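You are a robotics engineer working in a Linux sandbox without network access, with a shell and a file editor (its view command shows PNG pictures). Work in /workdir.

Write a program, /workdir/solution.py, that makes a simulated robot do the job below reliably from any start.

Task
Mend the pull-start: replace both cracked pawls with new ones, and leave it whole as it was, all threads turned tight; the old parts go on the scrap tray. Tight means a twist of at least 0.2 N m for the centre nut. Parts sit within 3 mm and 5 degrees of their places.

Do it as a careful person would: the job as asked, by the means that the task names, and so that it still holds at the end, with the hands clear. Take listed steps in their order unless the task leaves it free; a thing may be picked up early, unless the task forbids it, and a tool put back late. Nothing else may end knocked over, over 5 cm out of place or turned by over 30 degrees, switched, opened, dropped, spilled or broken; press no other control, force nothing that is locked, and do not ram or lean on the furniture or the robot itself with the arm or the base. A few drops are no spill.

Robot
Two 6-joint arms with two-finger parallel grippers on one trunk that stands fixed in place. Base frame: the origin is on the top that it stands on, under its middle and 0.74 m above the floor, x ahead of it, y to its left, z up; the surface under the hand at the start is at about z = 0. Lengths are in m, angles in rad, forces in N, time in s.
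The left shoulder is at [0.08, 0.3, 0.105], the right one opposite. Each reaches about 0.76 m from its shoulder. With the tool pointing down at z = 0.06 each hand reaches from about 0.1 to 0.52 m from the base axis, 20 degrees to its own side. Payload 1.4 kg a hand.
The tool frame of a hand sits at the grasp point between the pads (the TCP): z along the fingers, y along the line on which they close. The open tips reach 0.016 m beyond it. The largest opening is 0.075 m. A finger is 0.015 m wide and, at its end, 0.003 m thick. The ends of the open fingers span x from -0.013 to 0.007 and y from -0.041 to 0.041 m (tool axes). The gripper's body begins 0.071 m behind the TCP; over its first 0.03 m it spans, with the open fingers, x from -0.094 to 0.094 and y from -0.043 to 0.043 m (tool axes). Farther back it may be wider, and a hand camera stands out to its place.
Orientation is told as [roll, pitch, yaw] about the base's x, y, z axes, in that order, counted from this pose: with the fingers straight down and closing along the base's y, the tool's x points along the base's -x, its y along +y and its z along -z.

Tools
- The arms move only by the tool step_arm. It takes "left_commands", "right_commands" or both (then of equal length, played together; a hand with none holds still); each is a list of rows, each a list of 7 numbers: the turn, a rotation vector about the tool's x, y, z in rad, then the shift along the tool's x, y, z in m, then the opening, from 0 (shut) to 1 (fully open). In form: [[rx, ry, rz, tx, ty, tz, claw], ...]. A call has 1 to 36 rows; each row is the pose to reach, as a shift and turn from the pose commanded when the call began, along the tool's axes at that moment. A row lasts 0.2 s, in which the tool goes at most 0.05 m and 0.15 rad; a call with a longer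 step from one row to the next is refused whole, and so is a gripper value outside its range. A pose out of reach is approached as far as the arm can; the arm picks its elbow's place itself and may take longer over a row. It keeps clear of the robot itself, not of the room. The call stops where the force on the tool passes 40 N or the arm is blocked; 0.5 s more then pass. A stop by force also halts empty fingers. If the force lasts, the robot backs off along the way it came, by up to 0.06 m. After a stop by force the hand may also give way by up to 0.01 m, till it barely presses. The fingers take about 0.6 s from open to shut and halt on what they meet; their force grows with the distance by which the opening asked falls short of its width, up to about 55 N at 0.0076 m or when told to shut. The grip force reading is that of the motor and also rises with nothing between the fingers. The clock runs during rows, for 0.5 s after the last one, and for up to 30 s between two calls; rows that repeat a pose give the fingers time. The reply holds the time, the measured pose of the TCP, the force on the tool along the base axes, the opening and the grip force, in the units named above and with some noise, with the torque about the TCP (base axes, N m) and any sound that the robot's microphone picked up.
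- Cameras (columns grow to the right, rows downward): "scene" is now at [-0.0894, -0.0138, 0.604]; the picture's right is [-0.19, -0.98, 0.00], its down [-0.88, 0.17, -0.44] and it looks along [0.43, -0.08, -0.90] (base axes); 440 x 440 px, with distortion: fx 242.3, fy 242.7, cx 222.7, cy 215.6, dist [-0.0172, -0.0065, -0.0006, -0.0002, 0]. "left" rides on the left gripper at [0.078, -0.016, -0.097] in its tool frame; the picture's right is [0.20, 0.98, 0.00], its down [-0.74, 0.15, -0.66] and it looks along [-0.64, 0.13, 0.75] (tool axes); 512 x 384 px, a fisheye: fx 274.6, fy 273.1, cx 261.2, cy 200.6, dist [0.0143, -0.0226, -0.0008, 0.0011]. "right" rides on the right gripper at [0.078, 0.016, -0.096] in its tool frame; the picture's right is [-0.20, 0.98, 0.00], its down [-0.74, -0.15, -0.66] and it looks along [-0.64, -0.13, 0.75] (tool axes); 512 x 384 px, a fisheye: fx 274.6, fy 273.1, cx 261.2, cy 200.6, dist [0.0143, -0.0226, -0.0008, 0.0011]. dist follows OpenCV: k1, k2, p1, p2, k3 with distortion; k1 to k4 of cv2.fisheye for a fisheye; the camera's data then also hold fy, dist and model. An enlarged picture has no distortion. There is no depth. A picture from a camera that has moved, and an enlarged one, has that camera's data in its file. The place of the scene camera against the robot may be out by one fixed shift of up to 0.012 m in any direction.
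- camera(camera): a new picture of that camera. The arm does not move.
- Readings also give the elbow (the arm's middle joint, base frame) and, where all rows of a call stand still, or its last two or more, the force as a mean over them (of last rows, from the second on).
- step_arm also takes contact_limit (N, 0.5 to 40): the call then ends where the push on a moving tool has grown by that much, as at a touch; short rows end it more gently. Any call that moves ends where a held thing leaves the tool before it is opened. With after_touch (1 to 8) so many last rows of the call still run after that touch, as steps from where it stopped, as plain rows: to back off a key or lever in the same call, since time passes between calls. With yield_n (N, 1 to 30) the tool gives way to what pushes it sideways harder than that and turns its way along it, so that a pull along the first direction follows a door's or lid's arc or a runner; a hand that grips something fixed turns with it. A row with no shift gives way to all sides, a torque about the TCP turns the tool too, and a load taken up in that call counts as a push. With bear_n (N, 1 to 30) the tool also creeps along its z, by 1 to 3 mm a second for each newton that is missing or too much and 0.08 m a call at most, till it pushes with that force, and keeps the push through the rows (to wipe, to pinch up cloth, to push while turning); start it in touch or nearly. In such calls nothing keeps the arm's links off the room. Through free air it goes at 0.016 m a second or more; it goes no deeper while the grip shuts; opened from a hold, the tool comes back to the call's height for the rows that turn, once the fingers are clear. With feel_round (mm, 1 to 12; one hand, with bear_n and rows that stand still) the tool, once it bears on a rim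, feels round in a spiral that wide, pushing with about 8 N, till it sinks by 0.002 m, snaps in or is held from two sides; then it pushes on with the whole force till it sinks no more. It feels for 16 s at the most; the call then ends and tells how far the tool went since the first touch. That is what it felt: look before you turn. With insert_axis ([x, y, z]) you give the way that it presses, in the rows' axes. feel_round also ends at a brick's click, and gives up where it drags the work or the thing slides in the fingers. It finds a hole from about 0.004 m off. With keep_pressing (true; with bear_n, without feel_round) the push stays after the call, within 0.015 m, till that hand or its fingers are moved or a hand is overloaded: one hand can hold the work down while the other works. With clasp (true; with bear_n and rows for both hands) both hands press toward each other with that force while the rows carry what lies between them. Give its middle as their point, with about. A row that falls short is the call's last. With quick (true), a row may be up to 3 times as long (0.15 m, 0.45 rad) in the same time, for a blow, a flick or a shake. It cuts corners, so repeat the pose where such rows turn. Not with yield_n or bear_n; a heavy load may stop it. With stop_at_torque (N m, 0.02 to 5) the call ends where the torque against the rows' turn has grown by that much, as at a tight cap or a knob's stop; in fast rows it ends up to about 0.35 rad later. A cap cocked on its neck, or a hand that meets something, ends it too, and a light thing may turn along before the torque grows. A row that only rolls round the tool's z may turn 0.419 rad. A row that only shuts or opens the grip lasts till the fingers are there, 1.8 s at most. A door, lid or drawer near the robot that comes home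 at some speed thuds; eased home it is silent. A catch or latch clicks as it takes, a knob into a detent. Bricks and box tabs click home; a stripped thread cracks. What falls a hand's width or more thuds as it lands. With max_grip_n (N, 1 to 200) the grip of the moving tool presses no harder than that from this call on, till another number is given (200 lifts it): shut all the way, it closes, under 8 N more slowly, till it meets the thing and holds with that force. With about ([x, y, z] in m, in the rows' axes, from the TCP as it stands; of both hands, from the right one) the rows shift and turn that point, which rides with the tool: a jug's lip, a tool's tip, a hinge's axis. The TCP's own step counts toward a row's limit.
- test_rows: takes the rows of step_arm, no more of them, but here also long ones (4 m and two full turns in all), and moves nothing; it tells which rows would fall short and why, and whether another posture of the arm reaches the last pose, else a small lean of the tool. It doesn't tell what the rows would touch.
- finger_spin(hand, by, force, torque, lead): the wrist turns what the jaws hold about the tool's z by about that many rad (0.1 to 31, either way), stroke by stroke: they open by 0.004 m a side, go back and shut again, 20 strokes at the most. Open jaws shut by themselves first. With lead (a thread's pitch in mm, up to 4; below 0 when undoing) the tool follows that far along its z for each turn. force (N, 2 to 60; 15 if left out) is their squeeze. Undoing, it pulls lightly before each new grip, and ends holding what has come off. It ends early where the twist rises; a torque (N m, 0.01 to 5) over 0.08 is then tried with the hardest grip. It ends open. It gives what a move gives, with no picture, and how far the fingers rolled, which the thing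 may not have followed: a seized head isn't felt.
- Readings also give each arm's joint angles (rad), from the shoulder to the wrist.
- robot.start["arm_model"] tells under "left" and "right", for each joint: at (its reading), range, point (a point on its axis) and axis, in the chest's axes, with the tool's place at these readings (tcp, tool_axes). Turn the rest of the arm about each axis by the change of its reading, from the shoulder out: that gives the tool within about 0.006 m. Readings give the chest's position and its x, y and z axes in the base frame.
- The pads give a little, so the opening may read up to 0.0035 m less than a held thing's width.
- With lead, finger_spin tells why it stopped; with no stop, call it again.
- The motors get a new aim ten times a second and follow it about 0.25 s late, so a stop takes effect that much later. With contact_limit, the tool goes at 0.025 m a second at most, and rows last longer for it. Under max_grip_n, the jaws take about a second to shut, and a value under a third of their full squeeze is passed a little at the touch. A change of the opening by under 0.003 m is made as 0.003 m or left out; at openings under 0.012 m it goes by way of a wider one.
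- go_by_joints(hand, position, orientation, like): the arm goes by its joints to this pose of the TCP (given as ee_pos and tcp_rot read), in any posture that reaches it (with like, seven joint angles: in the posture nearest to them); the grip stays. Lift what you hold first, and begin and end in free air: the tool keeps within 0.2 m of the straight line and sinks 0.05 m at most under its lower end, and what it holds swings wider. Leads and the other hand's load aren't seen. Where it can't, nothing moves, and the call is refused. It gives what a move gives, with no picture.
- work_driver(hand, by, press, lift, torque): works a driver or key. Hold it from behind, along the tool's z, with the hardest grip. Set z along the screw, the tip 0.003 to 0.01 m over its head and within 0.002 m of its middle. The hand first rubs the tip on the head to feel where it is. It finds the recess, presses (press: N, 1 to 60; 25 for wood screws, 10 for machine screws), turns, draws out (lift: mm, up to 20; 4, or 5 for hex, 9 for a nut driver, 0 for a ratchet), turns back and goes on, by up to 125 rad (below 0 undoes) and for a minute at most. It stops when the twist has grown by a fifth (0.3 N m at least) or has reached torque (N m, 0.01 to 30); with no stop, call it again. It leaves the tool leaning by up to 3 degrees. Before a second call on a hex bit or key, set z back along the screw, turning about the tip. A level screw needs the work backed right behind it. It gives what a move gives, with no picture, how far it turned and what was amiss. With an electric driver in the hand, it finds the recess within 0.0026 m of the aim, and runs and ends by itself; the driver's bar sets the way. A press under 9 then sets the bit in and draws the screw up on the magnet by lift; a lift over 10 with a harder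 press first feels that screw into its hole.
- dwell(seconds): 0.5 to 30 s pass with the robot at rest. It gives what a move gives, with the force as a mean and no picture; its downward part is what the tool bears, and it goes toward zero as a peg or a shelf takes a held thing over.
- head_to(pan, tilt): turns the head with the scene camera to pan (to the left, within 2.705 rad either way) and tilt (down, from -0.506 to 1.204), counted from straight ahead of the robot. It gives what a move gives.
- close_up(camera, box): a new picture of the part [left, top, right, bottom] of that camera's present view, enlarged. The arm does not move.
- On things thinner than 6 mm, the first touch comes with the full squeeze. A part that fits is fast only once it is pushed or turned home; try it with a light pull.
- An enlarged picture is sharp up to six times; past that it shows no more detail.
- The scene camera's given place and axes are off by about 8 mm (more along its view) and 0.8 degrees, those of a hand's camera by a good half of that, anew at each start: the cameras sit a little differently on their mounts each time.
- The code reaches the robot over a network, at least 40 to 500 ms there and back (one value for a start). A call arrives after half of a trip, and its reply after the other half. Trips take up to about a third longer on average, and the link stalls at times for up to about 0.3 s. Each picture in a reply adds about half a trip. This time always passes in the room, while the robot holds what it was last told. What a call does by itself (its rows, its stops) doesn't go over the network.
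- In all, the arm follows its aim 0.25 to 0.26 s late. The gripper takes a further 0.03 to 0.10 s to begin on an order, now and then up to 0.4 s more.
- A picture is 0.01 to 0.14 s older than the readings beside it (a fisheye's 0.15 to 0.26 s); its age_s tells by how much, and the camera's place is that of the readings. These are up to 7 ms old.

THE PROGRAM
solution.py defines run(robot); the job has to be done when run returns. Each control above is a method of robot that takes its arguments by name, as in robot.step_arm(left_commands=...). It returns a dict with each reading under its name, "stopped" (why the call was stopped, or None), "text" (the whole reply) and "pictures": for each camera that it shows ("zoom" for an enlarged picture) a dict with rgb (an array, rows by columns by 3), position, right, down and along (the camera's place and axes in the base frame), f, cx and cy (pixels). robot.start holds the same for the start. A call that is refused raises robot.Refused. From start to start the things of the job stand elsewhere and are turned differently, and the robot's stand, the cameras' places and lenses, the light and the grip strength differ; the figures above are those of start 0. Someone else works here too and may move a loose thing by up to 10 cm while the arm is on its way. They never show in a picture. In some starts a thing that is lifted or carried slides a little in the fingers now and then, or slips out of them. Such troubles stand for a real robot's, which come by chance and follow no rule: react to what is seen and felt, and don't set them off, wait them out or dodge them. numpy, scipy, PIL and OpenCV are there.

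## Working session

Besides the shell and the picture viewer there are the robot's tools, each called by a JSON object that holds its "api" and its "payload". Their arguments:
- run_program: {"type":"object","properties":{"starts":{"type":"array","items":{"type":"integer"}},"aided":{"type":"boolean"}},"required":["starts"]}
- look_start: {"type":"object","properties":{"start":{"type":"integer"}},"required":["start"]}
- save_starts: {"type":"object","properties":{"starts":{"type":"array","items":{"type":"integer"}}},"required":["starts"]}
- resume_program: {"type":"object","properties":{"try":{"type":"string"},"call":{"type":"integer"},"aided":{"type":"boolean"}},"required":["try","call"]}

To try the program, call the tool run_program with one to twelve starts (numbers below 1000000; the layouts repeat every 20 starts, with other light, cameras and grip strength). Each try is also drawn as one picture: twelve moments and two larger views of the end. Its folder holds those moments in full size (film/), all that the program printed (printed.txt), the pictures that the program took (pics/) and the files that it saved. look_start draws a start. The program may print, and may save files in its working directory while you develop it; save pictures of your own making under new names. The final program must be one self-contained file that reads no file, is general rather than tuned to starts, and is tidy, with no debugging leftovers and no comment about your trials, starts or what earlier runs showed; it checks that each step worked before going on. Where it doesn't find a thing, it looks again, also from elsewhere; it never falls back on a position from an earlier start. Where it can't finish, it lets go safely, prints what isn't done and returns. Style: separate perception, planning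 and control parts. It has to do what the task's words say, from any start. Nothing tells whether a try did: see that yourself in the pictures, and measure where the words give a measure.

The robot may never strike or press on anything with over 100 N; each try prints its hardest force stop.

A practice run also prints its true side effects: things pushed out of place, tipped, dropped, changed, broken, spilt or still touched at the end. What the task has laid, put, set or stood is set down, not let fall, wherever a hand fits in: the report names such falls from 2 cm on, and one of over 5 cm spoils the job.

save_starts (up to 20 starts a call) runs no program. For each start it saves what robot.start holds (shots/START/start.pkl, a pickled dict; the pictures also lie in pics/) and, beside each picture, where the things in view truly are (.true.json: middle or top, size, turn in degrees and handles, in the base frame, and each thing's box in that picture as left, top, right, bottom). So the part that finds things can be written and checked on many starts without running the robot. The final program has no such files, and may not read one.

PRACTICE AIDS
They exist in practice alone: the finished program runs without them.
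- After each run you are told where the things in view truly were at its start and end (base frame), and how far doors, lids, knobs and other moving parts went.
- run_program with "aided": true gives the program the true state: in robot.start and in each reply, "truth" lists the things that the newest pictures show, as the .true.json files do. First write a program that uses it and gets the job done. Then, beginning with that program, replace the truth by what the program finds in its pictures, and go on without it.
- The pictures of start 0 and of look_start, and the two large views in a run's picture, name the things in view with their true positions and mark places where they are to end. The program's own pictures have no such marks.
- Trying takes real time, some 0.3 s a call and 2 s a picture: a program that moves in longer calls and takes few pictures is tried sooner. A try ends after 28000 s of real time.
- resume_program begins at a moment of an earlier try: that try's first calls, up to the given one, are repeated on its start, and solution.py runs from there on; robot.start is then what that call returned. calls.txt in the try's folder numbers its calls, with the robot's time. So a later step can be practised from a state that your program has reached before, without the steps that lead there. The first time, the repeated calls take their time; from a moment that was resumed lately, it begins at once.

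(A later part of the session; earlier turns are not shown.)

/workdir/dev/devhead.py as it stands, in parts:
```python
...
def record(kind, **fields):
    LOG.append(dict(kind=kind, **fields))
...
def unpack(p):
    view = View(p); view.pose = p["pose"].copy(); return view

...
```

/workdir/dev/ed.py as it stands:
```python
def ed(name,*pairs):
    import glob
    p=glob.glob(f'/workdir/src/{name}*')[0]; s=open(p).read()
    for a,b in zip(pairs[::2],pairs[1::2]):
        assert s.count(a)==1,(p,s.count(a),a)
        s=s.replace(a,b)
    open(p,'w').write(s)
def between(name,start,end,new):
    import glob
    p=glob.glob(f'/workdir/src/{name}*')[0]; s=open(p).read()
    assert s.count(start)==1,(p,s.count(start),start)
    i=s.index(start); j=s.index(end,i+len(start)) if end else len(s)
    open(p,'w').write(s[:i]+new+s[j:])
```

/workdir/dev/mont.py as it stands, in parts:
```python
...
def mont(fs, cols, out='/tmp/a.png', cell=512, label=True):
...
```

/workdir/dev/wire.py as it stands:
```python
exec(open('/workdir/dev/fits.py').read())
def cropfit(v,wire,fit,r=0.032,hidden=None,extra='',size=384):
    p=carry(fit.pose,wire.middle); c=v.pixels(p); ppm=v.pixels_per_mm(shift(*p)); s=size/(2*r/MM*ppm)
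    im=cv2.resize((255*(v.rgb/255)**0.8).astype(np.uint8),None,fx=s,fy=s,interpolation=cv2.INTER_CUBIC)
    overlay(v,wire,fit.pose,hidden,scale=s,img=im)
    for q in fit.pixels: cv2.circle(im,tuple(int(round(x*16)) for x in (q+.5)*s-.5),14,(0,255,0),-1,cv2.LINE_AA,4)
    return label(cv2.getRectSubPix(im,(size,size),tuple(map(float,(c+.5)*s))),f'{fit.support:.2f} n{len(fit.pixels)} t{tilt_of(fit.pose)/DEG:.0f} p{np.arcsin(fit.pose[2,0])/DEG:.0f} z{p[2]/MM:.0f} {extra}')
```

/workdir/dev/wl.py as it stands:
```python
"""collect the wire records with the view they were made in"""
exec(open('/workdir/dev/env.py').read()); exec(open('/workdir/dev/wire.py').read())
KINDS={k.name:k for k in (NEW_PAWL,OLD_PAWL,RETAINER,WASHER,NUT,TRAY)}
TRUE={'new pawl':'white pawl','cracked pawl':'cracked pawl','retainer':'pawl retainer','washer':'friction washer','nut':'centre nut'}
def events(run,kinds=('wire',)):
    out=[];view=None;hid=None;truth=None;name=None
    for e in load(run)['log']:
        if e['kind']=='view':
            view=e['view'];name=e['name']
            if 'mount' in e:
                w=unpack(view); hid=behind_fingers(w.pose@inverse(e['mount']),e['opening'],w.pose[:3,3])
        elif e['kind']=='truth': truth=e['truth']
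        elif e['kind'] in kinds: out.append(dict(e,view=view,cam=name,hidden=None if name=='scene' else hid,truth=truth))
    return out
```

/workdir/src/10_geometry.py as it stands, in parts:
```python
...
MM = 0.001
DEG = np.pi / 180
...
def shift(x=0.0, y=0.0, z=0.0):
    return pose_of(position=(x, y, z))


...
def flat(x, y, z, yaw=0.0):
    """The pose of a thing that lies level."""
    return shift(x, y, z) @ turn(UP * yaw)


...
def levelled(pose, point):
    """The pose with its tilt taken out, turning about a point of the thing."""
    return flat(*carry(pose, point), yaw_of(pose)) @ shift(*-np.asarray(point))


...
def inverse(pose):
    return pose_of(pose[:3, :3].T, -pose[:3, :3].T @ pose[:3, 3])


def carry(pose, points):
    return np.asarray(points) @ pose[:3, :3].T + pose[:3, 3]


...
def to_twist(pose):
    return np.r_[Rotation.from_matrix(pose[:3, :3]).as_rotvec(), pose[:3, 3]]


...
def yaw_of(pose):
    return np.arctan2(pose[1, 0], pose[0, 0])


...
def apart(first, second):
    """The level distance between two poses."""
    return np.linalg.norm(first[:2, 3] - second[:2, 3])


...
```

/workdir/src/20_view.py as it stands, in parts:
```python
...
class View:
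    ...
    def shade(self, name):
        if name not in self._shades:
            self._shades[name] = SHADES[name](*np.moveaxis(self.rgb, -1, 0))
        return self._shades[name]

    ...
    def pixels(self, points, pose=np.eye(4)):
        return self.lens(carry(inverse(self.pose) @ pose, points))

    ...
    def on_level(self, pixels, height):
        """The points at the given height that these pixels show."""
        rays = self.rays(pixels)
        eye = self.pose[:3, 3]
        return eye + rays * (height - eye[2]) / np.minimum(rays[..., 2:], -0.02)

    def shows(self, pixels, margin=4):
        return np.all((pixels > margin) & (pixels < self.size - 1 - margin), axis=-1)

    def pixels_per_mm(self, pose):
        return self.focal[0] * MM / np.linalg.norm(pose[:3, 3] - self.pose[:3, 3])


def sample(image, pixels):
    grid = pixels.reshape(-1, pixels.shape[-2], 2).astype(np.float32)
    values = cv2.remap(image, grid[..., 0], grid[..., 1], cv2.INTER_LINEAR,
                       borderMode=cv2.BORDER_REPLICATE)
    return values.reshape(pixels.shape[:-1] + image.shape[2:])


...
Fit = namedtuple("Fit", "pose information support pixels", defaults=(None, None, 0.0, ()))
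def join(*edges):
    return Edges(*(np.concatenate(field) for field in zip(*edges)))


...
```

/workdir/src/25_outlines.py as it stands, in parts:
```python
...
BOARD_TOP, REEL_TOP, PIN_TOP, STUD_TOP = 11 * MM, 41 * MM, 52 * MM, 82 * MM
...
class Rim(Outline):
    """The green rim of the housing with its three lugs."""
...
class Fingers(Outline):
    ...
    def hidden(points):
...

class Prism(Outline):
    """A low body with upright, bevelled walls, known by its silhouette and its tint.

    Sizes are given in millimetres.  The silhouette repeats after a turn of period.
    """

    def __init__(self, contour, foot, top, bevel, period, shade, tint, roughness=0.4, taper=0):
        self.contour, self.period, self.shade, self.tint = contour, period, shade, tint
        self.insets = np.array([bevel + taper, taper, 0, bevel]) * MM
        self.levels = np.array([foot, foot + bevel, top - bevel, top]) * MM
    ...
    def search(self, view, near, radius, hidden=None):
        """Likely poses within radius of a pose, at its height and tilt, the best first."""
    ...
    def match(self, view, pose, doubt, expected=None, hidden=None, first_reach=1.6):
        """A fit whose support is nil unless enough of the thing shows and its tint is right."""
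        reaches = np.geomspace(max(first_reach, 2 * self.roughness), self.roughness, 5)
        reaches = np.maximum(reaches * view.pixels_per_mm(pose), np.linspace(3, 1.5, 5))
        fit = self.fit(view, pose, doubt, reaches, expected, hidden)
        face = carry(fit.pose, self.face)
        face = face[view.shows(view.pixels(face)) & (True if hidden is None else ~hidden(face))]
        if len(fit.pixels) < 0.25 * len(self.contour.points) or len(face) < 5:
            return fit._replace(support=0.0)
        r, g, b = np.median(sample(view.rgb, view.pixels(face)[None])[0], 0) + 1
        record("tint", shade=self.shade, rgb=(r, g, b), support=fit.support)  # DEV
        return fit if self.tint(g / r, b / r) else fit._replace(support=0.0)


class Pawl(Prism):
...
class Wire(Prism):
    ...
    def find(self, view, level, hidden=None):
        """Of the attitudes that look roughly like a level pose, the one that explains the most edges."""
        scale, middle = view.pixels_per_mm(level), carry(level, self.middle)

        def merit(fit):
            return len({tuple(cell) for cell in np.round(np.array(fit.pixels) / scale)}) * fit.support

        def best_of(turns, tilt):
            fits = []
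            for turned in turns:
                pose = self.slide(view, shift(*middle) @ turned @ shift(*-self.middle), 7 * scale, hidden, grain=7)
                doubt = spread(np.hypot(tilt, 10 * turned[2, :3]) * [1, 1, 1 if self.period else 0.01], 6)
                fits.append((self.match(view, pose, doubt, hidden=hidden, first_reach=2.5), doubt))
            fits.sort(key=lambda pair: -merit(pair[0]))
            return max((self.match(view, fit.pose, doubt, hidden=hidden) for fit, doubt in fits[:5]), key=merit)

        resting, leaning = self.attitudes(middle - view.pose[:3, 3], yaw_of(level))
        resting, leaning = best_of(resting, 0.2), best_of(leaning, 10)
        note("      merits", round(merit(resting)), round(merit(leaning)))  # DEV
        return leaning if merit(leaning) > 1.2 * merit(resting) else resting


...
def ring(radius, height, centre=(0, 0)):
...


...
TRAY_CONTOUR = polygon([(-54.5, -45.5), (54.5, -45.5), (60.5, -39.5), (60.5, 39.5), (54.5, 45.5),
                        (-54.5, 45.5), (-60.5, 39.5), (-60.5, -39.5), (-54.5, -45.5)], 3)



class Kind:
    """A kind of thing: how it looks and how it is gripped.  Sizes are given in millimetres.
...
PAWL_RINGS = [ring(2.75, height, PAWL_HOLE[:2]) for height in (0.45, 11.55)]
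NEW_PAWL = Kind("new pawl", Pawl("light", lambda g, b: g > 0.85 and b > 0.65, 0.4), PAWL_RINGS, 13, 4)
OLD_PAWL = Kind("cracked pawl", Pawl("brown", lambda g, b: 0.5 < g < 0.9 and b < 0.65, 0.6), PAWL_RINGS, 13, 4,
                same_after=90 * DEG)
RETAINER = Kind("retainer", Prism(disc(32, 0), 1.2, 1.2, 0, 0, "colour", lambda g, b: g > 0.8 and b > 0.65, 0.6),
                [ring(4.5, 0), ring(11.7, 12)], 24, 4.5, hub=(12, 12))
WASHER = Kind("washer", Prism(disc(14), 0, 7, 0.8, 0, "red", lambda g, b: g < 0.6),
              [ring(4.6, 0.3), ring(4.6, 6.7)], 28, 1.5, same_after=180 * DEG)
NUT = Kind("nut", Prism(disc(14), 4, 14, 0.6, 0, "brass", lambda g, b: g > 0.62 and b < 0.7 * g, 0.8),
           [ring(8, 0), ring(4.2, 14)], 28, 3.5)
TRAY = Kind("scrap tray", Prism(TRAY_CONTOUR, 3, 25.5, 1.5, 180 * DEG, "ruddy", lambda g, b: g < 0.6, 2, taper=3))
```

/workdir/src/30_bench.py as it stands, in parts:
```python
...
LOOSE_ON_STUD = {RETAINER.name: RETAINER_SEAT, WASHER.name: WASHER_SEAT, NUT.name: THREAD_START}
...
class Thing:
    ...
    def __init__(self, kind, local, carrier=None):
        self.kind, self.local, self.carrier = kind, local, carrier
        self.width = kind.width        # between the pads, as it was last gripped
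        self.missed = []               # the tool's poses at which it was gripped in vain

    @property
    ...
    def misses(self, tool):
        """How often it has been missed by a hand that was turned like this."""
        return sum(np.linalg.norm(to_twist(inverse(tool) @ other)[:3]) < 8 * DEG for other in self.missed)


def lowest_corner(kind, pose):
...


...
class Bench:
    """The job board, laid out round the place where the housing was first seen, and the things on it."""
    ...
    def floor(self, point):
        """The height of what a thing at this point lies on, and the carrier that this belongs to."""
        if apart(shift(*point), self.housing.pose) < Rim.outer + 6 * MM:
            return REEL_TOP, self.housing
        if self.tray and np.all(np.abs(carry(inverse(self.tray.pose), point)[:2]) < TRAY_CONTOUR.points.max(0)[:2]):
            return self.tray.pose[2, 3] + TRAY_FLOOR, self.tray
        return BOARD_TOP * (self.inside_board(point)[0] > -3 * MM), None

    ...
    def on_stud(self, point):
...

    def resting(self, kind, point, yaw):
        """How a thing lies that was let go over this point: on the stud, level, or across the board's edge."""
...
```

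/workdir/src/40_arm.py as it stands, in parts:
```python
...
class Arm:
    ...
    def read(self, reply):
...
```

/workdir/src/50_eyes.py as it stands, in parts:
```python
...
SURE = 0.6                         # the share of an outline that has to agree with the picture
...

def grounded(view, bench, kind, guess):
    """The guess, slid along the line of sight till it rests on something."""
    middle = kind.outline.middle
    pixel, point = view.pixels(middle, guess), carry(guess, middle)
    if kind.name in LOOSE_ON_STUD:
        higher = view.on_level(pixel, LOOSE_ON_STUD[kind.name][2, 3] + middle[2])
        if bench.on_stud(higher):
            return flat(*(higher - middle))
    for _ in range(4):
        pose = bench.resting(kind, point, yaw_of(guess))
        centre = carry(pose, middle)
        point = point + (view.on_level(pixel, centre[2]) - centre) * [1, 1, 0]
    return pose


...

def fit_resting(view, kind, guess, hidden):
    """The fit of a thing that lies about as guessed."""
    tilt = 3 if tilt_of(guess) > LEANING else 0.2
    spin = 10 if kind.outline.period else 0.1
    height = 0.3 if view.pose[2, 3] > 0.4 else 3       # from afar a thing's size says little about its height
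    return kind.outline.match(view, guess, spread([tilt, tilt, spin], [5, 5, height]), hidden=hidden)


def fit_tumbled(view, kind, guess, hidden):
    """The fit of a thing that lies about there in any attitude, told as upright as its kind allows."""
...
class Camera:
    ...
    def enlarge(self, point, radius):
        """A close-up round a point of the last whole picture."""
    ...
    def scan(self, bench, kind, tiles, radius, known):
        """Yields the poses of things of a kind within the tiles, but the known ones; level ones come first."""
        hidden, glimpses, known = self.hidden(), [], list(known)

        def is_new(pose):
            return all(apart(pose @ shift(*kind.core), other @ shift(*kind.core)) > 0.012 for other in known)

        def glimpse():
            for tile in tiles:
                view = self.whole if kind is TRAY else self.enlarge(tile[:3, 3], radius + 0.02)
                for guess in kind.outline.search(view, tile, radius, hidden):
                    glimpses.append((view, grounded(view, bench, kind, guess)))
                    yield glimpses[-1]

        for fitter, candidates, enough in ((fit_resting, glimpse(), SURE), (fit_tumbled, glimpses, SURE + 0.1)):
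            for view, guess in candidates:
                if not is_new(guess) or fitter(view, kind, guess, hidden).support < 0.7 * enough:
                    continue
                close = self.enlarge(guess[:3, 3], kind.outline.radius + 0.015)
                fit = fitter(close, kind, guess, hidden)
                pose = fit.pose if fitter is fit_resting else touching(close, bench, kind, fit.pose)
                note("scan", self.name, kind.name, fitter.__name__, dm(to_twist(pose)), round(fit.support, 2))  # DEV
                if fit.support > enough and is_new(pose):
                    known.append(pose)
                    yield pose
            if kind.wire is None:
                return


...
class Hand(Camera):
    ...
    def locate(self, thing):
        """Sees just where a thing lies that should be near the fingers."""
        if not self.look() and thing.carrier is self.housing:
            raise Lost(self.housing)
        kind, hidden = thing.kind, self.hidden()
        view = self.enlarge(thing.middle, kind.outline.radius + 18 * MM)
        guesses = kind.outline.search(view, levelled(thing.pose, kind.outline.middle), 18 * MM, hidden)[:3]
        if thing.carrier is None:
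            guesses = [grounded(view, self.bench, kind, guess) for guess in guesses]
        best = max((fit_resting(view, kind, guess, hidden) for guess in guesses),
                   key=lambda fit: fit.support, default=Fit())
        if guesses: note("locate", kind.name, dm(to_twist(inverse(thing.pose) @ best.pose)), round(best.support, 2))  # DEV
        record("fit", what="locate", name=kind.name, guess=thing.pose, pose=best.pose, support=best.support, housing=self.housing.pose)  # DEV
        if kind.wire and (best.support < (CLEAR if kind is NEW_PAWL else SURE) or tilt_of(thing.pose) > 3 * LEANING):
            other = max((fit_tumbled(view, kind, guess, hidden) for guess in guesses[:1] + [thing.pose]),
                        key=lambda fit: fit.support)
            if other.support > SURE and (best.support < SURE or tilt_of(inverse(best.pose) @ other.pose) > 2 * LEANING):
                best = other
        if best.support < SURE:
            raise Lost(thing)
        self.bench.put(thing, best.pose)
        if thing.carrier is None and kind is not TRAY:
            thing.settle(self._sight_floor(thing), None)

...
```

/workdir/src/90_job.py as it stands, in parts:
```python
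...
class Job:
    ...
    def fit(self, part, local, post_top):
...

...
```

View /tmp/a.png

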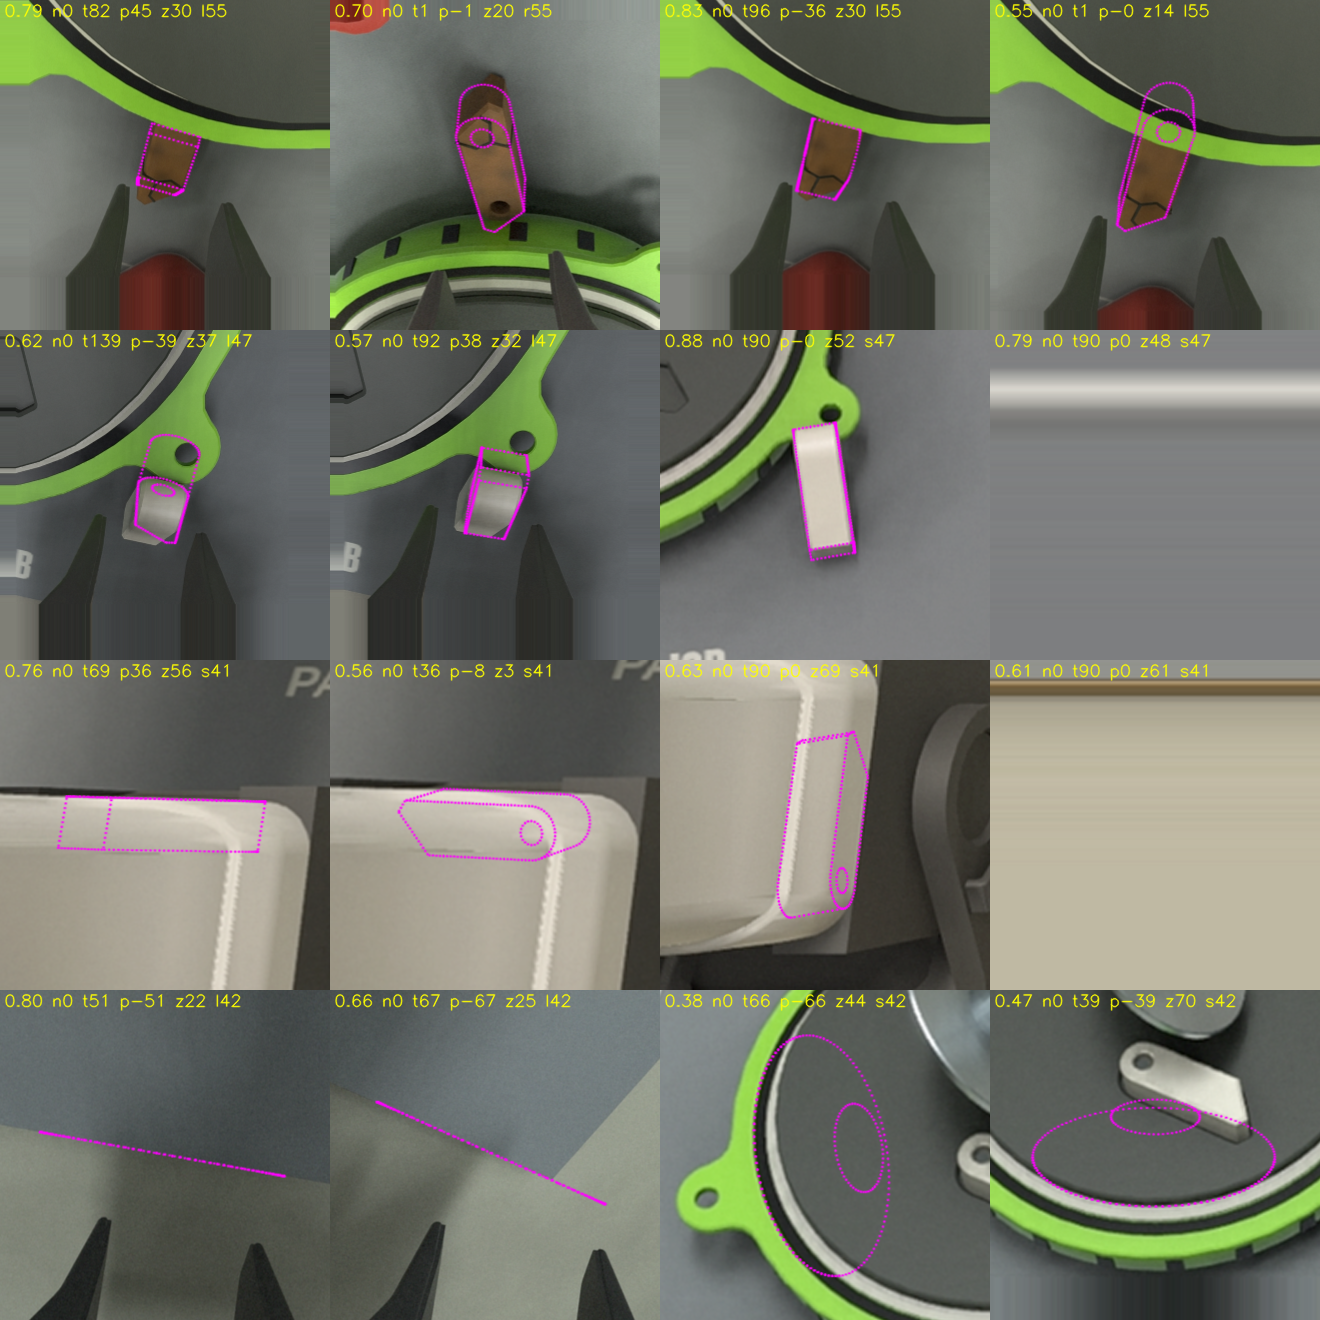

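```bash
cd /workdir; cat > /tmp/a.py <<'E'
exec(open('/workdir/dev/wl.py').read())
ims=[]
for run,ii in [('014_start41',[None]),('014_start42',[None])]:
    ev=events(run)
    for n,e in enumerate(ev):
        k=KINDS[e['name']]; p=carry(e['pose'],k.wire.middle)/MM
        if run[-2:]=='41' and e['name']=='new pawl' and np.hypot(p[0]-218,p[1]-33)<20 or run[-2:]=='42' and e['name']=='retainer' and np.hypot(p[0]-255,p[1]-143)<20:
            ims.append(cropfit(unpack(e['view']),k.wire,Fit(e['pose'],None,e['support']),0.06,e['hidden'],e['cam'][0]+run[-2:]+' '+str(n),size=400))
    print(run,[ (t['name'],np.round(t['centre'],3).tolist(),t.get('tilt')) for t in ev[-1]['truth'] if t['name'] in('white pawl','pawl retainer')])
mont(ims[:9],3,cell=400)
E
python3 /tmp/a.py; for s in 44 49 42 47 41; do echo "== $s"; grep "DROP\|^scan.*0\.[6-9][0-9]*$\|^scan.* 1.0$\|^leg.*False\|LOST\|HIND" runs/014_start$s/notes.txt | cut -c1-120 | head -22; done
```

```text
014_start41 [('white pawl', [0.214, 0.04, 0.042], 90), ('white pawl', [0.293, 0.115, 0.047], 0), ('pawl retainer', [0.357, 0.324, 0.017], 0)]
014_start42 [('white pawl', [0.235, 0.137, 0.047], 0), ('pawl retainer', [0.266, 0.147, 0.082], 47)]
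== 44
scan scene scrap tray fit_resting [   1.11   -1.5   -90.46  424.28 -145.44   11.99] 0.98
scan scene new pawl fit_resting [   6.61  -24.88  -38.93  187.81 -146.73    7.3 ] 0.94
scan scene new pawl fit_resting [  -0.01   -0.13   24.34  251.02 -139.57   11.  ] 0.93
DROP nut False [382.37 226.65  47.92]
LOST nut
scan scene nut fit_tumbled [ 48.21 -75.93   0.   374.42 219.86  25.  ] 0.82
DROP washer True [336.75 104.94 102.83]
LOST washer
scan scene washer fit_resting [  0.01  -0.1   -0.28 341.01 111.01  41.04] 0.91
DROP cracked pawl False [ 425.11 -170.24   50.11]
LOST cracked pawl
scan scene cracked pawl fit_resting [  -0.02   -0.01    0.43  423.95 -169.86   13.13] 0.83
leg new pawl right 0.23 False [ 16.62   0.   179.23] [180.   232.5  -45.24  11.  ]
leg new pawl left 0.16 False [  0.   0. 180.] [ 30.   232.5  -45.24  11.  ]
DROP new pawl True [230.25 -41.93  57.47]
LOST new pawl
scan scene new pawl fit_tumbled [-87.51 -28.59  28.29 223.75 -39.06  17.68] 0.89
leg new pawl left 0.17 False [ 43.51  43.51 -82.16] [-88.92 230.36 -45.24  13.31]
leg new pawl right 0.27 False [0. 0. 0.] [  0.   232.5  -45.24  11.  ]
DROP new pawl True [233.91 -46.25  61.47]
LOST new pawl
scan scene new pawl fit_tumbled [-40.41  -4.63  -4.31 232.08 -45.12  16.63] 0.98
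== 49
scan scene scrap tray fit_resting [  1.58  -1.22 -95.02 457.23 -98.78  10.91] 0.99
scan scene new pawl fit_resting [  0.09  -0.2  -76.75 296.2  -87.12  11.03] 0.87
scan scene new pawl fit_resting [   1.85   -8.9    -4.14  179.93 -115.92    6.59] 0.73
DROP nut False [380.29 253.99  50.87]
LOST nut
scan scene nut fit_resting [  0.02   0.02  -0.21 381.08 251.14  10.87] 0.95
DROP retainer True [410.26 314.15  51.58]
LOST retainer
scan scene retainer fit_resting [  0.     0.04  -0.21 411.56 306.97  10.9 ] 0.7
DROP cracked pawl True [455.13 -72.4   58.97]
LOST cracked pawl
scan scene cracked pawl fit_resting [ -0.03  -0.12 -70.07 492.37 -81.47  11.05] 0.93
DROP cracked pawl True [442.95 -52.96  57.38]
LOST cracked pawl
scan scene cracked pawl fit_resting [ -0.03  -0.06 153.7  457.06 -54.78  11.01] 0.7
leg new pawl left 0.2 False [  0. -10.   0.] [  0.   243.18 -30.94  11.  ]
DROP new pawl True [243.6  -31.15  59.78]
LOST new pawl
scan scene new pawl fit_tumbled [ 90.17  -8.21  -8.13 247.95 -39.42  17.6 ] 0.96
leg new pawl right 0.18 False [-43.23  43.23  82.27] [ 59.34 241.36 -29.89  13.27]
leg new pawl right 0.2 False [0. 0. 0.] [  0.   243.18 -30.94  11.  ]
leg new pawl right 0.28 False [-0.86  0.86 90.  ] [-60.   243.18 -30.94  11.  ]
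== 42
scan scene scrap tray fit_resting [ -1.13  -0.6   43.46 366.84 -56.11  11.88] 0.73
scan scene new pawl fit_resting [  0.12  -0.16 -49.66 146.44 -33.67  11.1 ] 0.98
scan scene new pawl fit_resting [ -0.31   0.08 175.55 151.29 -81.2   11.18] 0.99
LOST housing
LOST housing
DROP cracked pawl False [386.42 -38.54  47.98]
LOST cracked pawl
scan scene cracked pawl fit_resting [   0.13    0.08 -135.82  391.89  -37.87   10.87] 0.85
DROP new pawl True [205.59  50.07  63.9 ]
LOST new pawl
scan scene new pawl fit_tumbled [ 89.74   5.68   5.81 203.56  40.83  17.52] 0.97
leg new pawl right 0.18 False [-42.79  42.79  82.43] [ 59.37 225.59 -22.5   13.21]
leg new pawl right 0.26 False [0. 0. 0.] [  0.   197.69   6.81  11.  ]
DROP new pawl True [222.44 129.84  78.76]
LOST new pawl
scan scene new pawl fit_tumbled [ 110.07  -90.05 -102.88  222.98  119.58   61.72] 0.95
leg new pawl left 0.22 False [-84.48 -36.65  36.65] [-36.65 197.69  12.81  28.88]
leg new pawl left 0.16 False [  0.   -19.08   0.  ] [  0.   197.69   6.81  11.  ]
leg new pawl right 0.15 False [ 43.17  43.17 -82.29] [-89.37 196.05   6.81  12.78]
leg new pawl left 0.25 False [89.95 -3.43 -3.43] [  3.43 197.69   0.81  18.41]
leg new pawl left 0.16 False [ 51.21  51.21 -79.03] [-57.95 194.65   5.05  14.81]
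leg new pawl left 0.2 False [89.95 -3.37 -3.37] [  3.37 197.69   0.81  18.39]
== 47
scan scene scrap tray fit_resting [  0.09  -1.14 -66.09 361.11 -94.21  12.2 ] 0.65
scan scene new pawl fit_resting [ -0.08  -0.13  10.04 185.45 -64.68  10.97] 0.92
scan scene new pawl fit_resting [ -33.74  -13.67  169.81  141.47 -102.81    7.05] 0.97
DROP retainer False [353.6  349.71  40.31]
LOST retainer
scan scene retainer fit_tumbled [ -0.44   0.     0.   353.38 348.68  11.25] 0.75
DROP cracked pawl True [350.44 -70.68  53.68]
LOST cracked pawl
scan scene cracked pawl fit_resting [ -0.03  -0.08 -57.17 354.08 -66.67  12.88] 0.71
DROP cracked pawl False [ 372.8  -114.53   50.44]
LOST cracked pawl
scan scene cracked pawl fit_resting [  -0.05    0.11  113.68  374.36 -118.52   12.88] 0.85
leg new pawl right 0.25 False [  17.31   -0.   -179.17] [180.   202.48 -11.93  11.  ]
DROP new pawl True [222.58  36.41  65.72]
LOST new pawl
scan scene new pawl fit_tumbled [  -4.65  125.44 -124.68  213.3    45.49   17.59] 0.87
leg new pawl left 0.25 False [89.94  3.88  3.88] [  0.05 202.48 -17.93  17.51]
LOST new pawl
scan scene new pawl fit_tumbled [  -4.73  125.4  -124.67  213.3    45.48   17.58] 0.88
leg new pawl left 0.25 False [89.94  3.89  3.89] [  0.03 202.48 -17.93  17.51]
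== 41
scan scene scrap tray fit_resting [  -0.03   -1.37   -0.96  385.82 -114.77   11.71] 0.92
scan scene new pawl fit_resting [   0.04   -0.13 -104.62  276.69 -141.58   11.06] 0.77
scan scene new pawl fit_resting [  -0.04   -0.22    6.46  195.26 -132.95   11.09] 0.81
DROP cracked pawl False [ 360.38 -118.25   49.64]
LOST cracked pawl
scan scene cracked pawl fit_resting [  -0.01    0.09 -136.11  360.78 -116.66   14.63] 0.71
leg cracked pawl left 0.21 False [0. 0. 0.] [  0.   213.61 -25.59  11.  ]
DROP cracked pawl False [214.42 -25.05  48.94]
LOST cracked pawl
scan scene cracked pawl fit_resting [ -0.03  -0.26   0.23 214.32 -24.59  11.12] 0.98
leg new pawl right 0.23 False [  0.   0. 180.] [-150.    213.61  -25.59   11.  ]
DROP new pawl True [224.8  -44.11  58.97]
LOST new pawl
scan scene new pawl fit_tumbled [  33.04 -107.41 -107.39  219.52  -37.18   17.59] 0.81
leg new pawl left 0.18 False [-42.81  42.81  82.42] [ 89.01 182.06 -56.08  13.21]
leg new pawl left 0.09 False [-42.05  42.05  82.69] [118.72 256.92 -25.83  13.11]
LOST new pawl
scan scene new pawl fit_tumbled [-135.32  112.38   35.    153.44   94.7    29.19] 0.62
scan scene new pawl fit_tumbled [  5.75  29.31 -74.43 150.05  79.06  18.74] 0.66
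scan scene new pawl fit_tumbled [ 70.68 -66.32 -66.6  230.01 -53.56  17.52] 0.88
leg new pawl right 0.18 False [-42.62  42.62  82.49] [-118.62  185.85  -57.09   13.19]
leg new pawl right 0.26 False [0. 0. 0.] [  0.   213.61 -25.59  11.  ]
```

View /tmp/a.png

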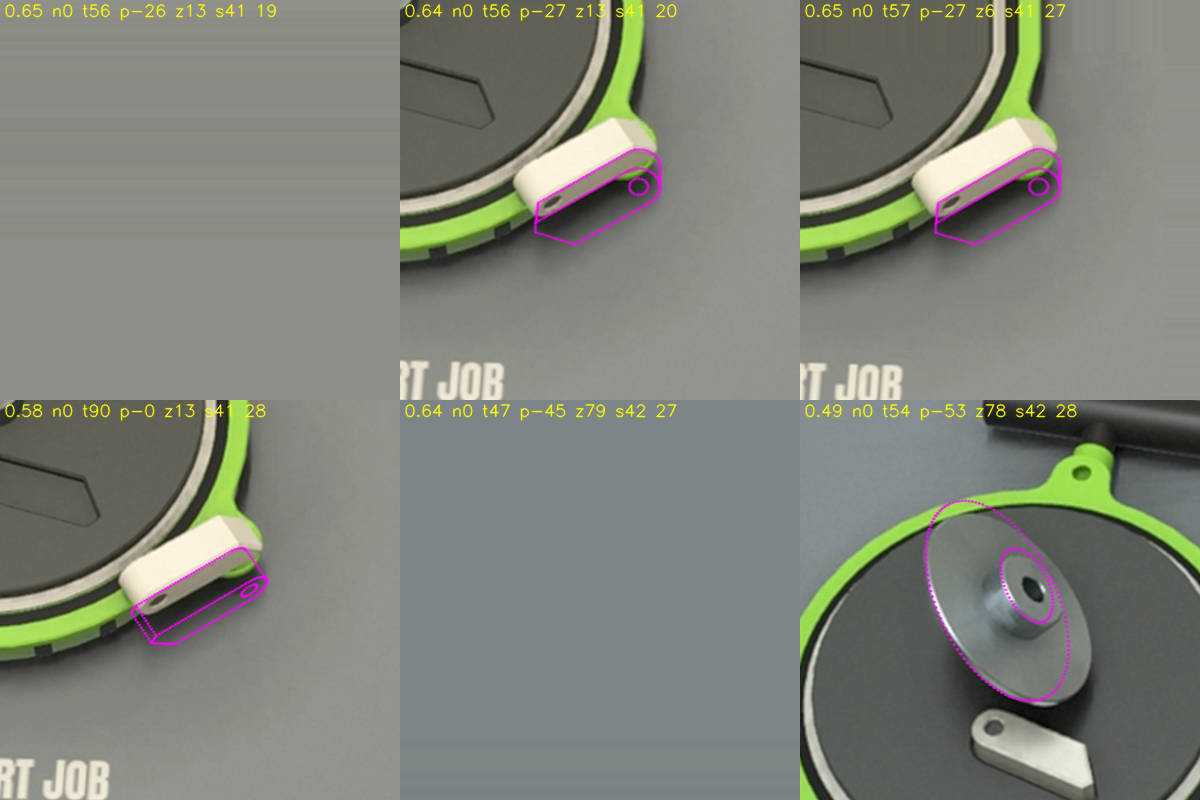

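```bash
cd /workdir; cp -r src /tmp/src_014; cat dev/ed.py; cat > /tmp/e.py <<'E'
exec(open('/workdir/dev/ed.py').read())
ed('25','''class Prism(Outline):
''','''def behind_rim(housing, eye, hidden):
    """Widens such a test to the points beside the housing that its rim hides."""
    def test(points):
        sight = eye - points
        crossing = points + sight * (Rim.height - points[:, 2:]) / sight[:, 2:]
        covered = np.linalg.norm(crossing[:, :2] - housing[:2, 3], axis=1) < Rim.outer + MM
        return hidden(points) | covered & (points[:, 2] < Rim.height)
    return test


class Prism(Outline):
''',
'''        r, g, b = np.median(sample(view.rgb, view.pixels(face)[None])[0], 0) + 1
        record("tint", shade=self.shade, rgb=(r, g, b), support=fit.support)  # DEV
        return fit if self.tint(g / r, b / r) else fit._replace(support=0.0)
''','''        r, g, b = np.median(sample(view.rgb, view.pixels(face)[None])[0], 0) + 1
        lightness = (r + g + b) / 3 / np.median(view.shade("light")[::8, ::8] + 1)
        record("tint", shade=self.shade, rgb=(r, g, b), support=fit.support, lightness=lightness)  # DEV
        return fit if self.tint(g / r, b / r, lightness) else fit._replace(support=0.0)
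''',
'lambda g, b: g > 0.85 and b > 0.65, 0.4','lambda g, b, light: g > 0.85 and b > 0.65 and light > 0.1, 0.4',
'lambda g, b: 0.5 < g','lambda g, b, _: 0.5 < g',
'lambda g, b: g > 0.8 and','lambda g, b, _: g > 0.8 and',
'"red", lambda g, b: g','"red", lambda g, b, _: g',
'lambda g, b: g > 0.62','lambda g, b, _: g > 0.62',
'"ruddy", lambda g, b: g','"ruddy", lambda g, b, _: g')
E
python3 /tmp/e.py; cat > /tmp/a.py <<'E'
exec(open('/workdir/dev/wl.py').read())
import collections
out=collections.defaultdict(list)
for d in sorted(glob.glob('/workdir/runs/01[24]_*')):
    run=d.split('/')[-1]
    for e in events(run,('fit',)):
        if e['name']!='new pawl' or e['support']<0.7 or e['pose'] is None: continue
        v=unpack(e['view']); face=carry(e['pose'],NEW_PAWL.outline.face); 
        if e['hidden'] is not None: face=face[~e['hidden'](face)]
        if len(face)<5: continue
        c=np.median(sample(v.rgb,v.pixels(face)[None])[0],0).mean()/np.median(v.shade('light')[::8,::8])
        out[e['what']].append((round(c,2),run[-2:],round(e['pose'][2,3]/MM)))
for k,l in out.items(): print(k,len(l),sorted(l)[:8])
E
python3 /tmp/a.py
```

```text
def ed(name,*pairs):
    import glob
    p=glob.glob(f'/workdir/src/{name}*')[0]; s=open(p).read()
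    for a,b in zip(pairs[::2],pairs[1::2]):
        assert s.count(a)==1,(p,s.count(a),a)
        s=s.replace(a,b)
    open(p,'w').write(s)
def between(name,start,end,new):
    import glob
    p=glob.glob(f'/workdir/src/{name}*')[0]; s=open(p).read()
    assert s.count(start)==1,(p,s.count(start),start)
    i=s.index(start); j=s.index(end,i+len(start)) if end else len(s)
    open(p,'w').write(s[:i]+new+s[j:])
locate 111 [(np.float32(0.89), '37', 3), (np.float32(1.04), '25', 12), (np.float32(1.06), '44', 9), (np.float32(1.08), '41', 14), (np.float32(1.08), '49', 11), (np.float32(1.15), '49', 12), (np.float32(1.18), '32', 12), (np.float32(1.21), '23', 12)]
held 31 [(np.float32(0.75), '38', 60), (np.float32(0.92), '32', 60), (np.float32(0.95), '44', 59), (np.float32(0.95), '44', 60), (np.float32(0.96), '37', 58), (np.float32(0.97), '23', 58), (np.float32(1.01), '44', 60), (np.float32(1.02), '22', 57)]
```

```bash
cd /workdir; cat > /tmp/a.py <<'E'
exec(open('/workdir/dev/wl.py').read())
import collections
out=collections.defaultdict(list)
def contrast(v,pose,hidden):
    o=NEW_PAWL.wire
    face=carry(pose,o.face)
    if hidden is not None: face=face[~hidden(face)]
    if len(face)<5: return None
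    px=v.pixels(o.corners,pose); hull=cv2.convexHull(px.astype(np.float32))[:,0]
    mask=np.zeros(v.rgb.shape[:2],np.uint8); cv2.fillConvexPoly(mask,np.round(hull).astype(np.int32),1)
    d=ndimage.distance_transform_edt(1-mask)/v.pixels_per_mm(pose)
    L=v.shade('light')
    if not ((d>1)&(d<3)).any(): return None
    return np.median(sample(L,v.pixels(face)[None])[0])/np.median(L[(d>1)&(d<3)])
for d in sorted(glob.glob('/workdir/runs/01[24]_*')):
    run=d.split('/')[-1]
    for n,e in enumerate(events(run,('fit','wire'))):
        if e['name']!='new pawl' or e['support']<0.6 or e['pose'] is None: continue
        v=unpack(e['view'])
        if not v.shows(v.pixels(np.zeros(3),e['pose'])): continue
        c=contrast(v,e['pose'],e['hidden'])
        if c is not None: out[e.get('what','wire '+e['cam'])].append((round(float(c),2),run[-2:],n,round(float(e['support']),2)))
for k,l in out.items(): print(k,len(l),sorted(l)[:10 if k[0]!='w' else 22])
E
python3 /tmp/a.py
```

```text
locate 112 [(1.22, '44', 23, 0.87), (1.53, '37', 28, 0.95), (1.64, '36', 27, 0.98), (1.67, '36', 28, 0.99), (1.73, '41', 23, 0.89), (1.85, '25', 28, 0.99), (1.89, '36', 29, 0.89), (1.91, '42', 29, 0.9), (1.93, '32', 28, 1.0), (1.95, '32', 29, 0.99)]
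held 31 [(1.48, '24', 36, 0.84), (1.77, '24', 37, 0.8), (2.14, '25', 26, 0.8), (2.25, '37', 26, 0.98), (2.48, '38', 29, 0.84), (3.04, '25', 29, 0.87), (3.2, '23', 33, 0.81), (3.46, '26', 25, 1.0), (3.46, '36', 25, 0.98), (3.5, '36', 32, 1.0)]
wire right 20 [(0.74, '49', 22, 0.91), (0.79, '49', 21, 0.9), (0.8, '42', 61, 0.89), (0.81, '42', 62, 0.75), (0.95, '41', 45, 0.9), (1.22, '44', 24, 0.91), (1.22, '44', 25, 0.91), (1.28, '42', 27, 0.93), (1.7, '41', 24, 0.98), (1.7, '41', 25, 0.98), (1.8, '49', 30, 0.99), (1.91, '49', 31, 0.77), (1.98, '42', 30, 0.94), (1.98, '42', 31, 0.94), (2.41, '47', 24, 0.95), (2.43, '47', 25, 0.96), (2.56, '42', 46, 0.78), (2.56, '42', 47, 0.79), (2.81, '49', 34, 0.95), (2.86, '49', 33, 1.0)]
wire scene 22 [(0.52, '41', 61, 0.65), (0.53, '41', 54, 0.64), (1.0, '41', 68, 0.62), (1.0, '41', 71, 0.63), (1.05, '41', 36, 0.69), (1.06, '41', 37, 0.66), (1.08, '41', 56, 0.61), (1.09, '41', 35, 0.62), (1.11, '41', 58, 0.68), (1.21, '41', 80, 0.63), (1.29, '41', 82, 0.76), (1.36, '41', 55, 0.87), (1.5, '41', 57, 0.83), (1.89, '44', 45, 0.98), (1.99, '41', 42, 0.88), (2.07, '49', 19, 0.96), (2.09, '41', 27, 0.81), (2.34, '44', 29, 0.89), (2.39, '42', 24, 0.97), (2.62, '47', 34, 0.88), (2.64, '47', 29, 0.87), (4.11, '42', 38, 0.95)]
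wire left 26 [(1.09, '41', 30, 0.95), (1.42, '42', 65, 0.82), (1.44, '42', 64, 0.85), (1.52, '47', 37, 0.62), (1.74, '44', 32, 0.88), (1.75, '44', 31, 0.88), (2.19, '42', 44, 0.87), (2.19, '42', 53, 0.68), (2.31, '42', 40, 0.69), (2.38, '44', 47, 0.99), (2.38, '44', 48, 0.96), (2.41, '44', 35, 0.99), (2.41, '44', 36, 0.99), (2.6, '42', 52, 0.77), (2.84, '42', 41, 0.8), (2.93, '42', 59, 0.96), (2.95, '42', 58, 0.96), (3.01, '42', 55, 0.89), (3.2, '42', 56, 0.97), (4.17, '44', 41, 1.0), (4.17, '44', 42, 1.0), (4.43, '42', 49, 0.97)]
```

```bash
cd /workdir; cp /tmp/src_014/25_outlines.py src/; cat > /tmp/e.py <<'E'
exec(open('/workdir/dev/ed.py').read())
ed('25','''class Prism(Outline):
''','''def behind_rim(housing, eye, hidden):
    """Widens such a test to the points beside the housing that its rim hides."""
    def test(points):
        sight = eye - points
        crossing = points + sight * (Rim.height - points[:, 2:]) / sight[:, 2:]
        covered = np.linalg.norm(crossing[:, :2] - housing[:2, 3], axis=1) < Rim.outer + MM
        return hidden(points) | covered & (points[:, 2] < Rim.height)
    return test


class Prism(Outline):
''',
'''        def merit(fit):
            return len(''','''        def merit(fit):
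            if not fit.support or np.linalg.eigvalsh(np.cov(fit.pixels.T))[0] < (2.5 * scale) ** 2:
                return 0.0             # a thing seen edge on cannot be told from any straight edge
            return len(''',
'''turned @ shift(*-self.middle), 7 * scale, hidden, grain=7)''','''turned @ shift(*-self.middle), reach, hidden, grain=7)''',
'''        scale, middle = view.pixels_per_mm(level), carry(level, self.middle)
''','''        scale, middle = view.pixels_per_mm(level), carry(level, self.middle)
        reach = max(7, 0.45 * self.radius / MM) * scale
''',
'''        return leaning if merit(leaning) > 1.2 * merit(resting) else resting
''','''        best = leaning if merit(leaning) > 1.2 * merit(resting) else resting
        return best if merit(best) else best._replace(support=0.0)
''',
'[ring(4.5, 0), ring(11.7, 12)]','[ring(4.5, 0), join(ring(11.7, 12), ring(4.5, 12))]',
'''(-54.5, -45.5)], 3)



class''','''(-54.5, -45.5)], 3)


class''')
ed('30','''        if apart(shift(*point), self.housing.pose) < Rim.outer + 6 * MM:
''','''        if apart(shift(*point), self.housing.pose) < Rim.outer + 6 * MM and point[2] > Rim.height - 3 * MM:
''',
'''        self.missed = []               # the tool's poses at which it was gripped in vain
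''','''        self.missed = []               # the tool's poses at which it was looked or reached for in vain
''',
'''        return sum(np.linalg.norm(to_twist(inverse(tool) @ other)[:3]) < 8 * DEG for other in self.missed)
''','''        angles = np.array([np.linalg.norm(to_twist(inverse(tool) @ other)[:3]) for other in self.missed])
        return np.exp(-angles / (30 * DEG)).sum()
''')
between('50','def grounded(','def fit_resting','''def at_height(view, pose, point, height):
    """The pose, slid along the line of sight till a point that rides with it is at this height."""
    return shift(*(view.on_level(view.pixels(point), height) - point)) @ pose


def grounded(view, bench, kind, guess):
    """The guess, slid along the line of sight till it rests on something."""
    middle = kind.outline.middle
    pixel, point = view.pixels(middle, guess), carry(guess, middle)
    if kind.name in LOOSE_ON_STUD:
        higher = view.on_level(pixel, LOOSE_ON_STUD[kind.name][2, 3] + middle[2])
        if bench.on_stud(higher):
            return flat(*(higher - middle))
    for _ in range(4):
        pose = bench.resting(kind, point, yaw_of(guess))
        centre = carry(pose, middle)
        point = np.r_[point[:2] + (view.on_level(pixel, centre[2]) - centre)[:2], centre[2]]
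    return pose


def touching(view, bench, kind, pose):
    """A tumbled thing's pose, slid along the line of sight till it first comes to a floor."""
    height = REEL_TOP
    for _ in range(3):
        pose = at_height(view, pose, lowest_corner(kind, pose), height)
        height = bench.floor(carry(pose, kind.core))[0]
    return pose


''')
ed('50','''                    glimpses.append((view, grounded(view, bench, kind, guess)))
''','''                    above = at_height(view, guess, guess[:3, 3], REEL_TOP)
                    glimpses.append((view, grounded(view, bench, kind, above)))
''','(fit_tumbled, glimpses, SURE + 0.1)','(fit_tumbled, glimpses, SURE + 0.2)',
'.support < 0.7 * enough:','.support < enough - 0.2:',
'''        kind, hidden = thing.kind, self.hidden()
        view = self.enlarge(thing.middle, kind.outline.radius + 18 * MM)
''','''        kind, hidden = thing.kind, self.hidden()
        view = self.enlarge(thing.middle, kind.outline.radius + 18 * MM)
        if thing.carrier is None:
            hidden = behind_rim(self.housing.pose, view.pose[:3, 3], hidden)
''',
'''        if kind.wire and (best.support''','''        resting = best
        if kind.wire and (best.support''',
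'''        if thing.carrier is None and kind is not TRAY:''','''        if thing.carrier is None and kind is not TRAY and best is resting:''')
E
python3 /tmp/e.py
cat > /tmp/a.py <<'E'
exec(open('/workdir/dev/wl.py').read())
def housing_of(run):
    e=[e for e in events(run,('fit',))][-1]; return e['housing']
ims=[]
for run,idx in [('014_start41',[20,28]),('014_start42',[28]),('014_start47',[-3,-1,-2])]:
    ev=events(run); b=Bench(housing_of(run))
    for i in idx:
        e=ev[i]; v=unpack(e['view']); k=KINDS[e['name']]; g=e['guess']
        if e['cam']=='scene': g=grounded(v,b,k,at_height(v,g,g[:3,3],REEL_TOP))
        t=time.time(); f=fit_tumbled(v,k,g,e['hidden']); p=touching(v,b,k,f.pose)
        print(run,i,e['guess'][:3,3]/MM,g[:3,3]/MM,carry(p,k.core)/MM,round(time.time()-t,1))
        ims.append(cropfit(v,k.wire,f,0.05,e['hidden'],e['cam'][0]+run[-2:],size=330))
run='014_start55'; H=housing_of(run)
for e in [e for e in events(run,('fit',)) if e['name']=='cracked pawl'][1:4]:
    v=unpack(e['view']); k=OLD_PAWL; hid=behind_rim(H,v.pose[:3,3],e['hidden']); b=Bench(H)
    gs=[grounded(v,b,k,g) for g in k.outline.search(v,levelled(e['guess'],k.outline.middle),18*MM,hid)[:3]]
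    f=max((fit_resting(v,k,g,hid) for g in gs),key=lambda f:f.support)
    ims.append(cropfit(v,k.outline,f,0.05,hid,e['cam'][0]+run[-2:],size=330))
mont(ims,3,cell=330)
E
python3 /tmp/a.py
```

```text
014_start41 20 [214.95  31.48  11.  ] [215.1   31.49  11.  ] [225.22  35.29  22.18] 1.2
014_start41 28 [212.45  32.22  11.  ] [212.6   32.23  11.  ] [223.86  38.71  20.29] 1.2
014_start42 28 [288.47 150.94  41.  ] [288.47 150.94  41.  ] [264.3  138.72  70.36] 1.0
014_start47 -3 [215.38  38.12  11.  ] [215.54  38.14  11.  ] [212.83  39.04  17.54] 1.2
014_start47 -1 [213.3   45.48  17.58] [213.3   45.48  17.58] [227.37  40.78  55.83] 1.6
014_start47 -2 [213.52  33.8   11.  ] [213.52  33.8   11.  ] [207.65  39.28  29.51] 1.6
```

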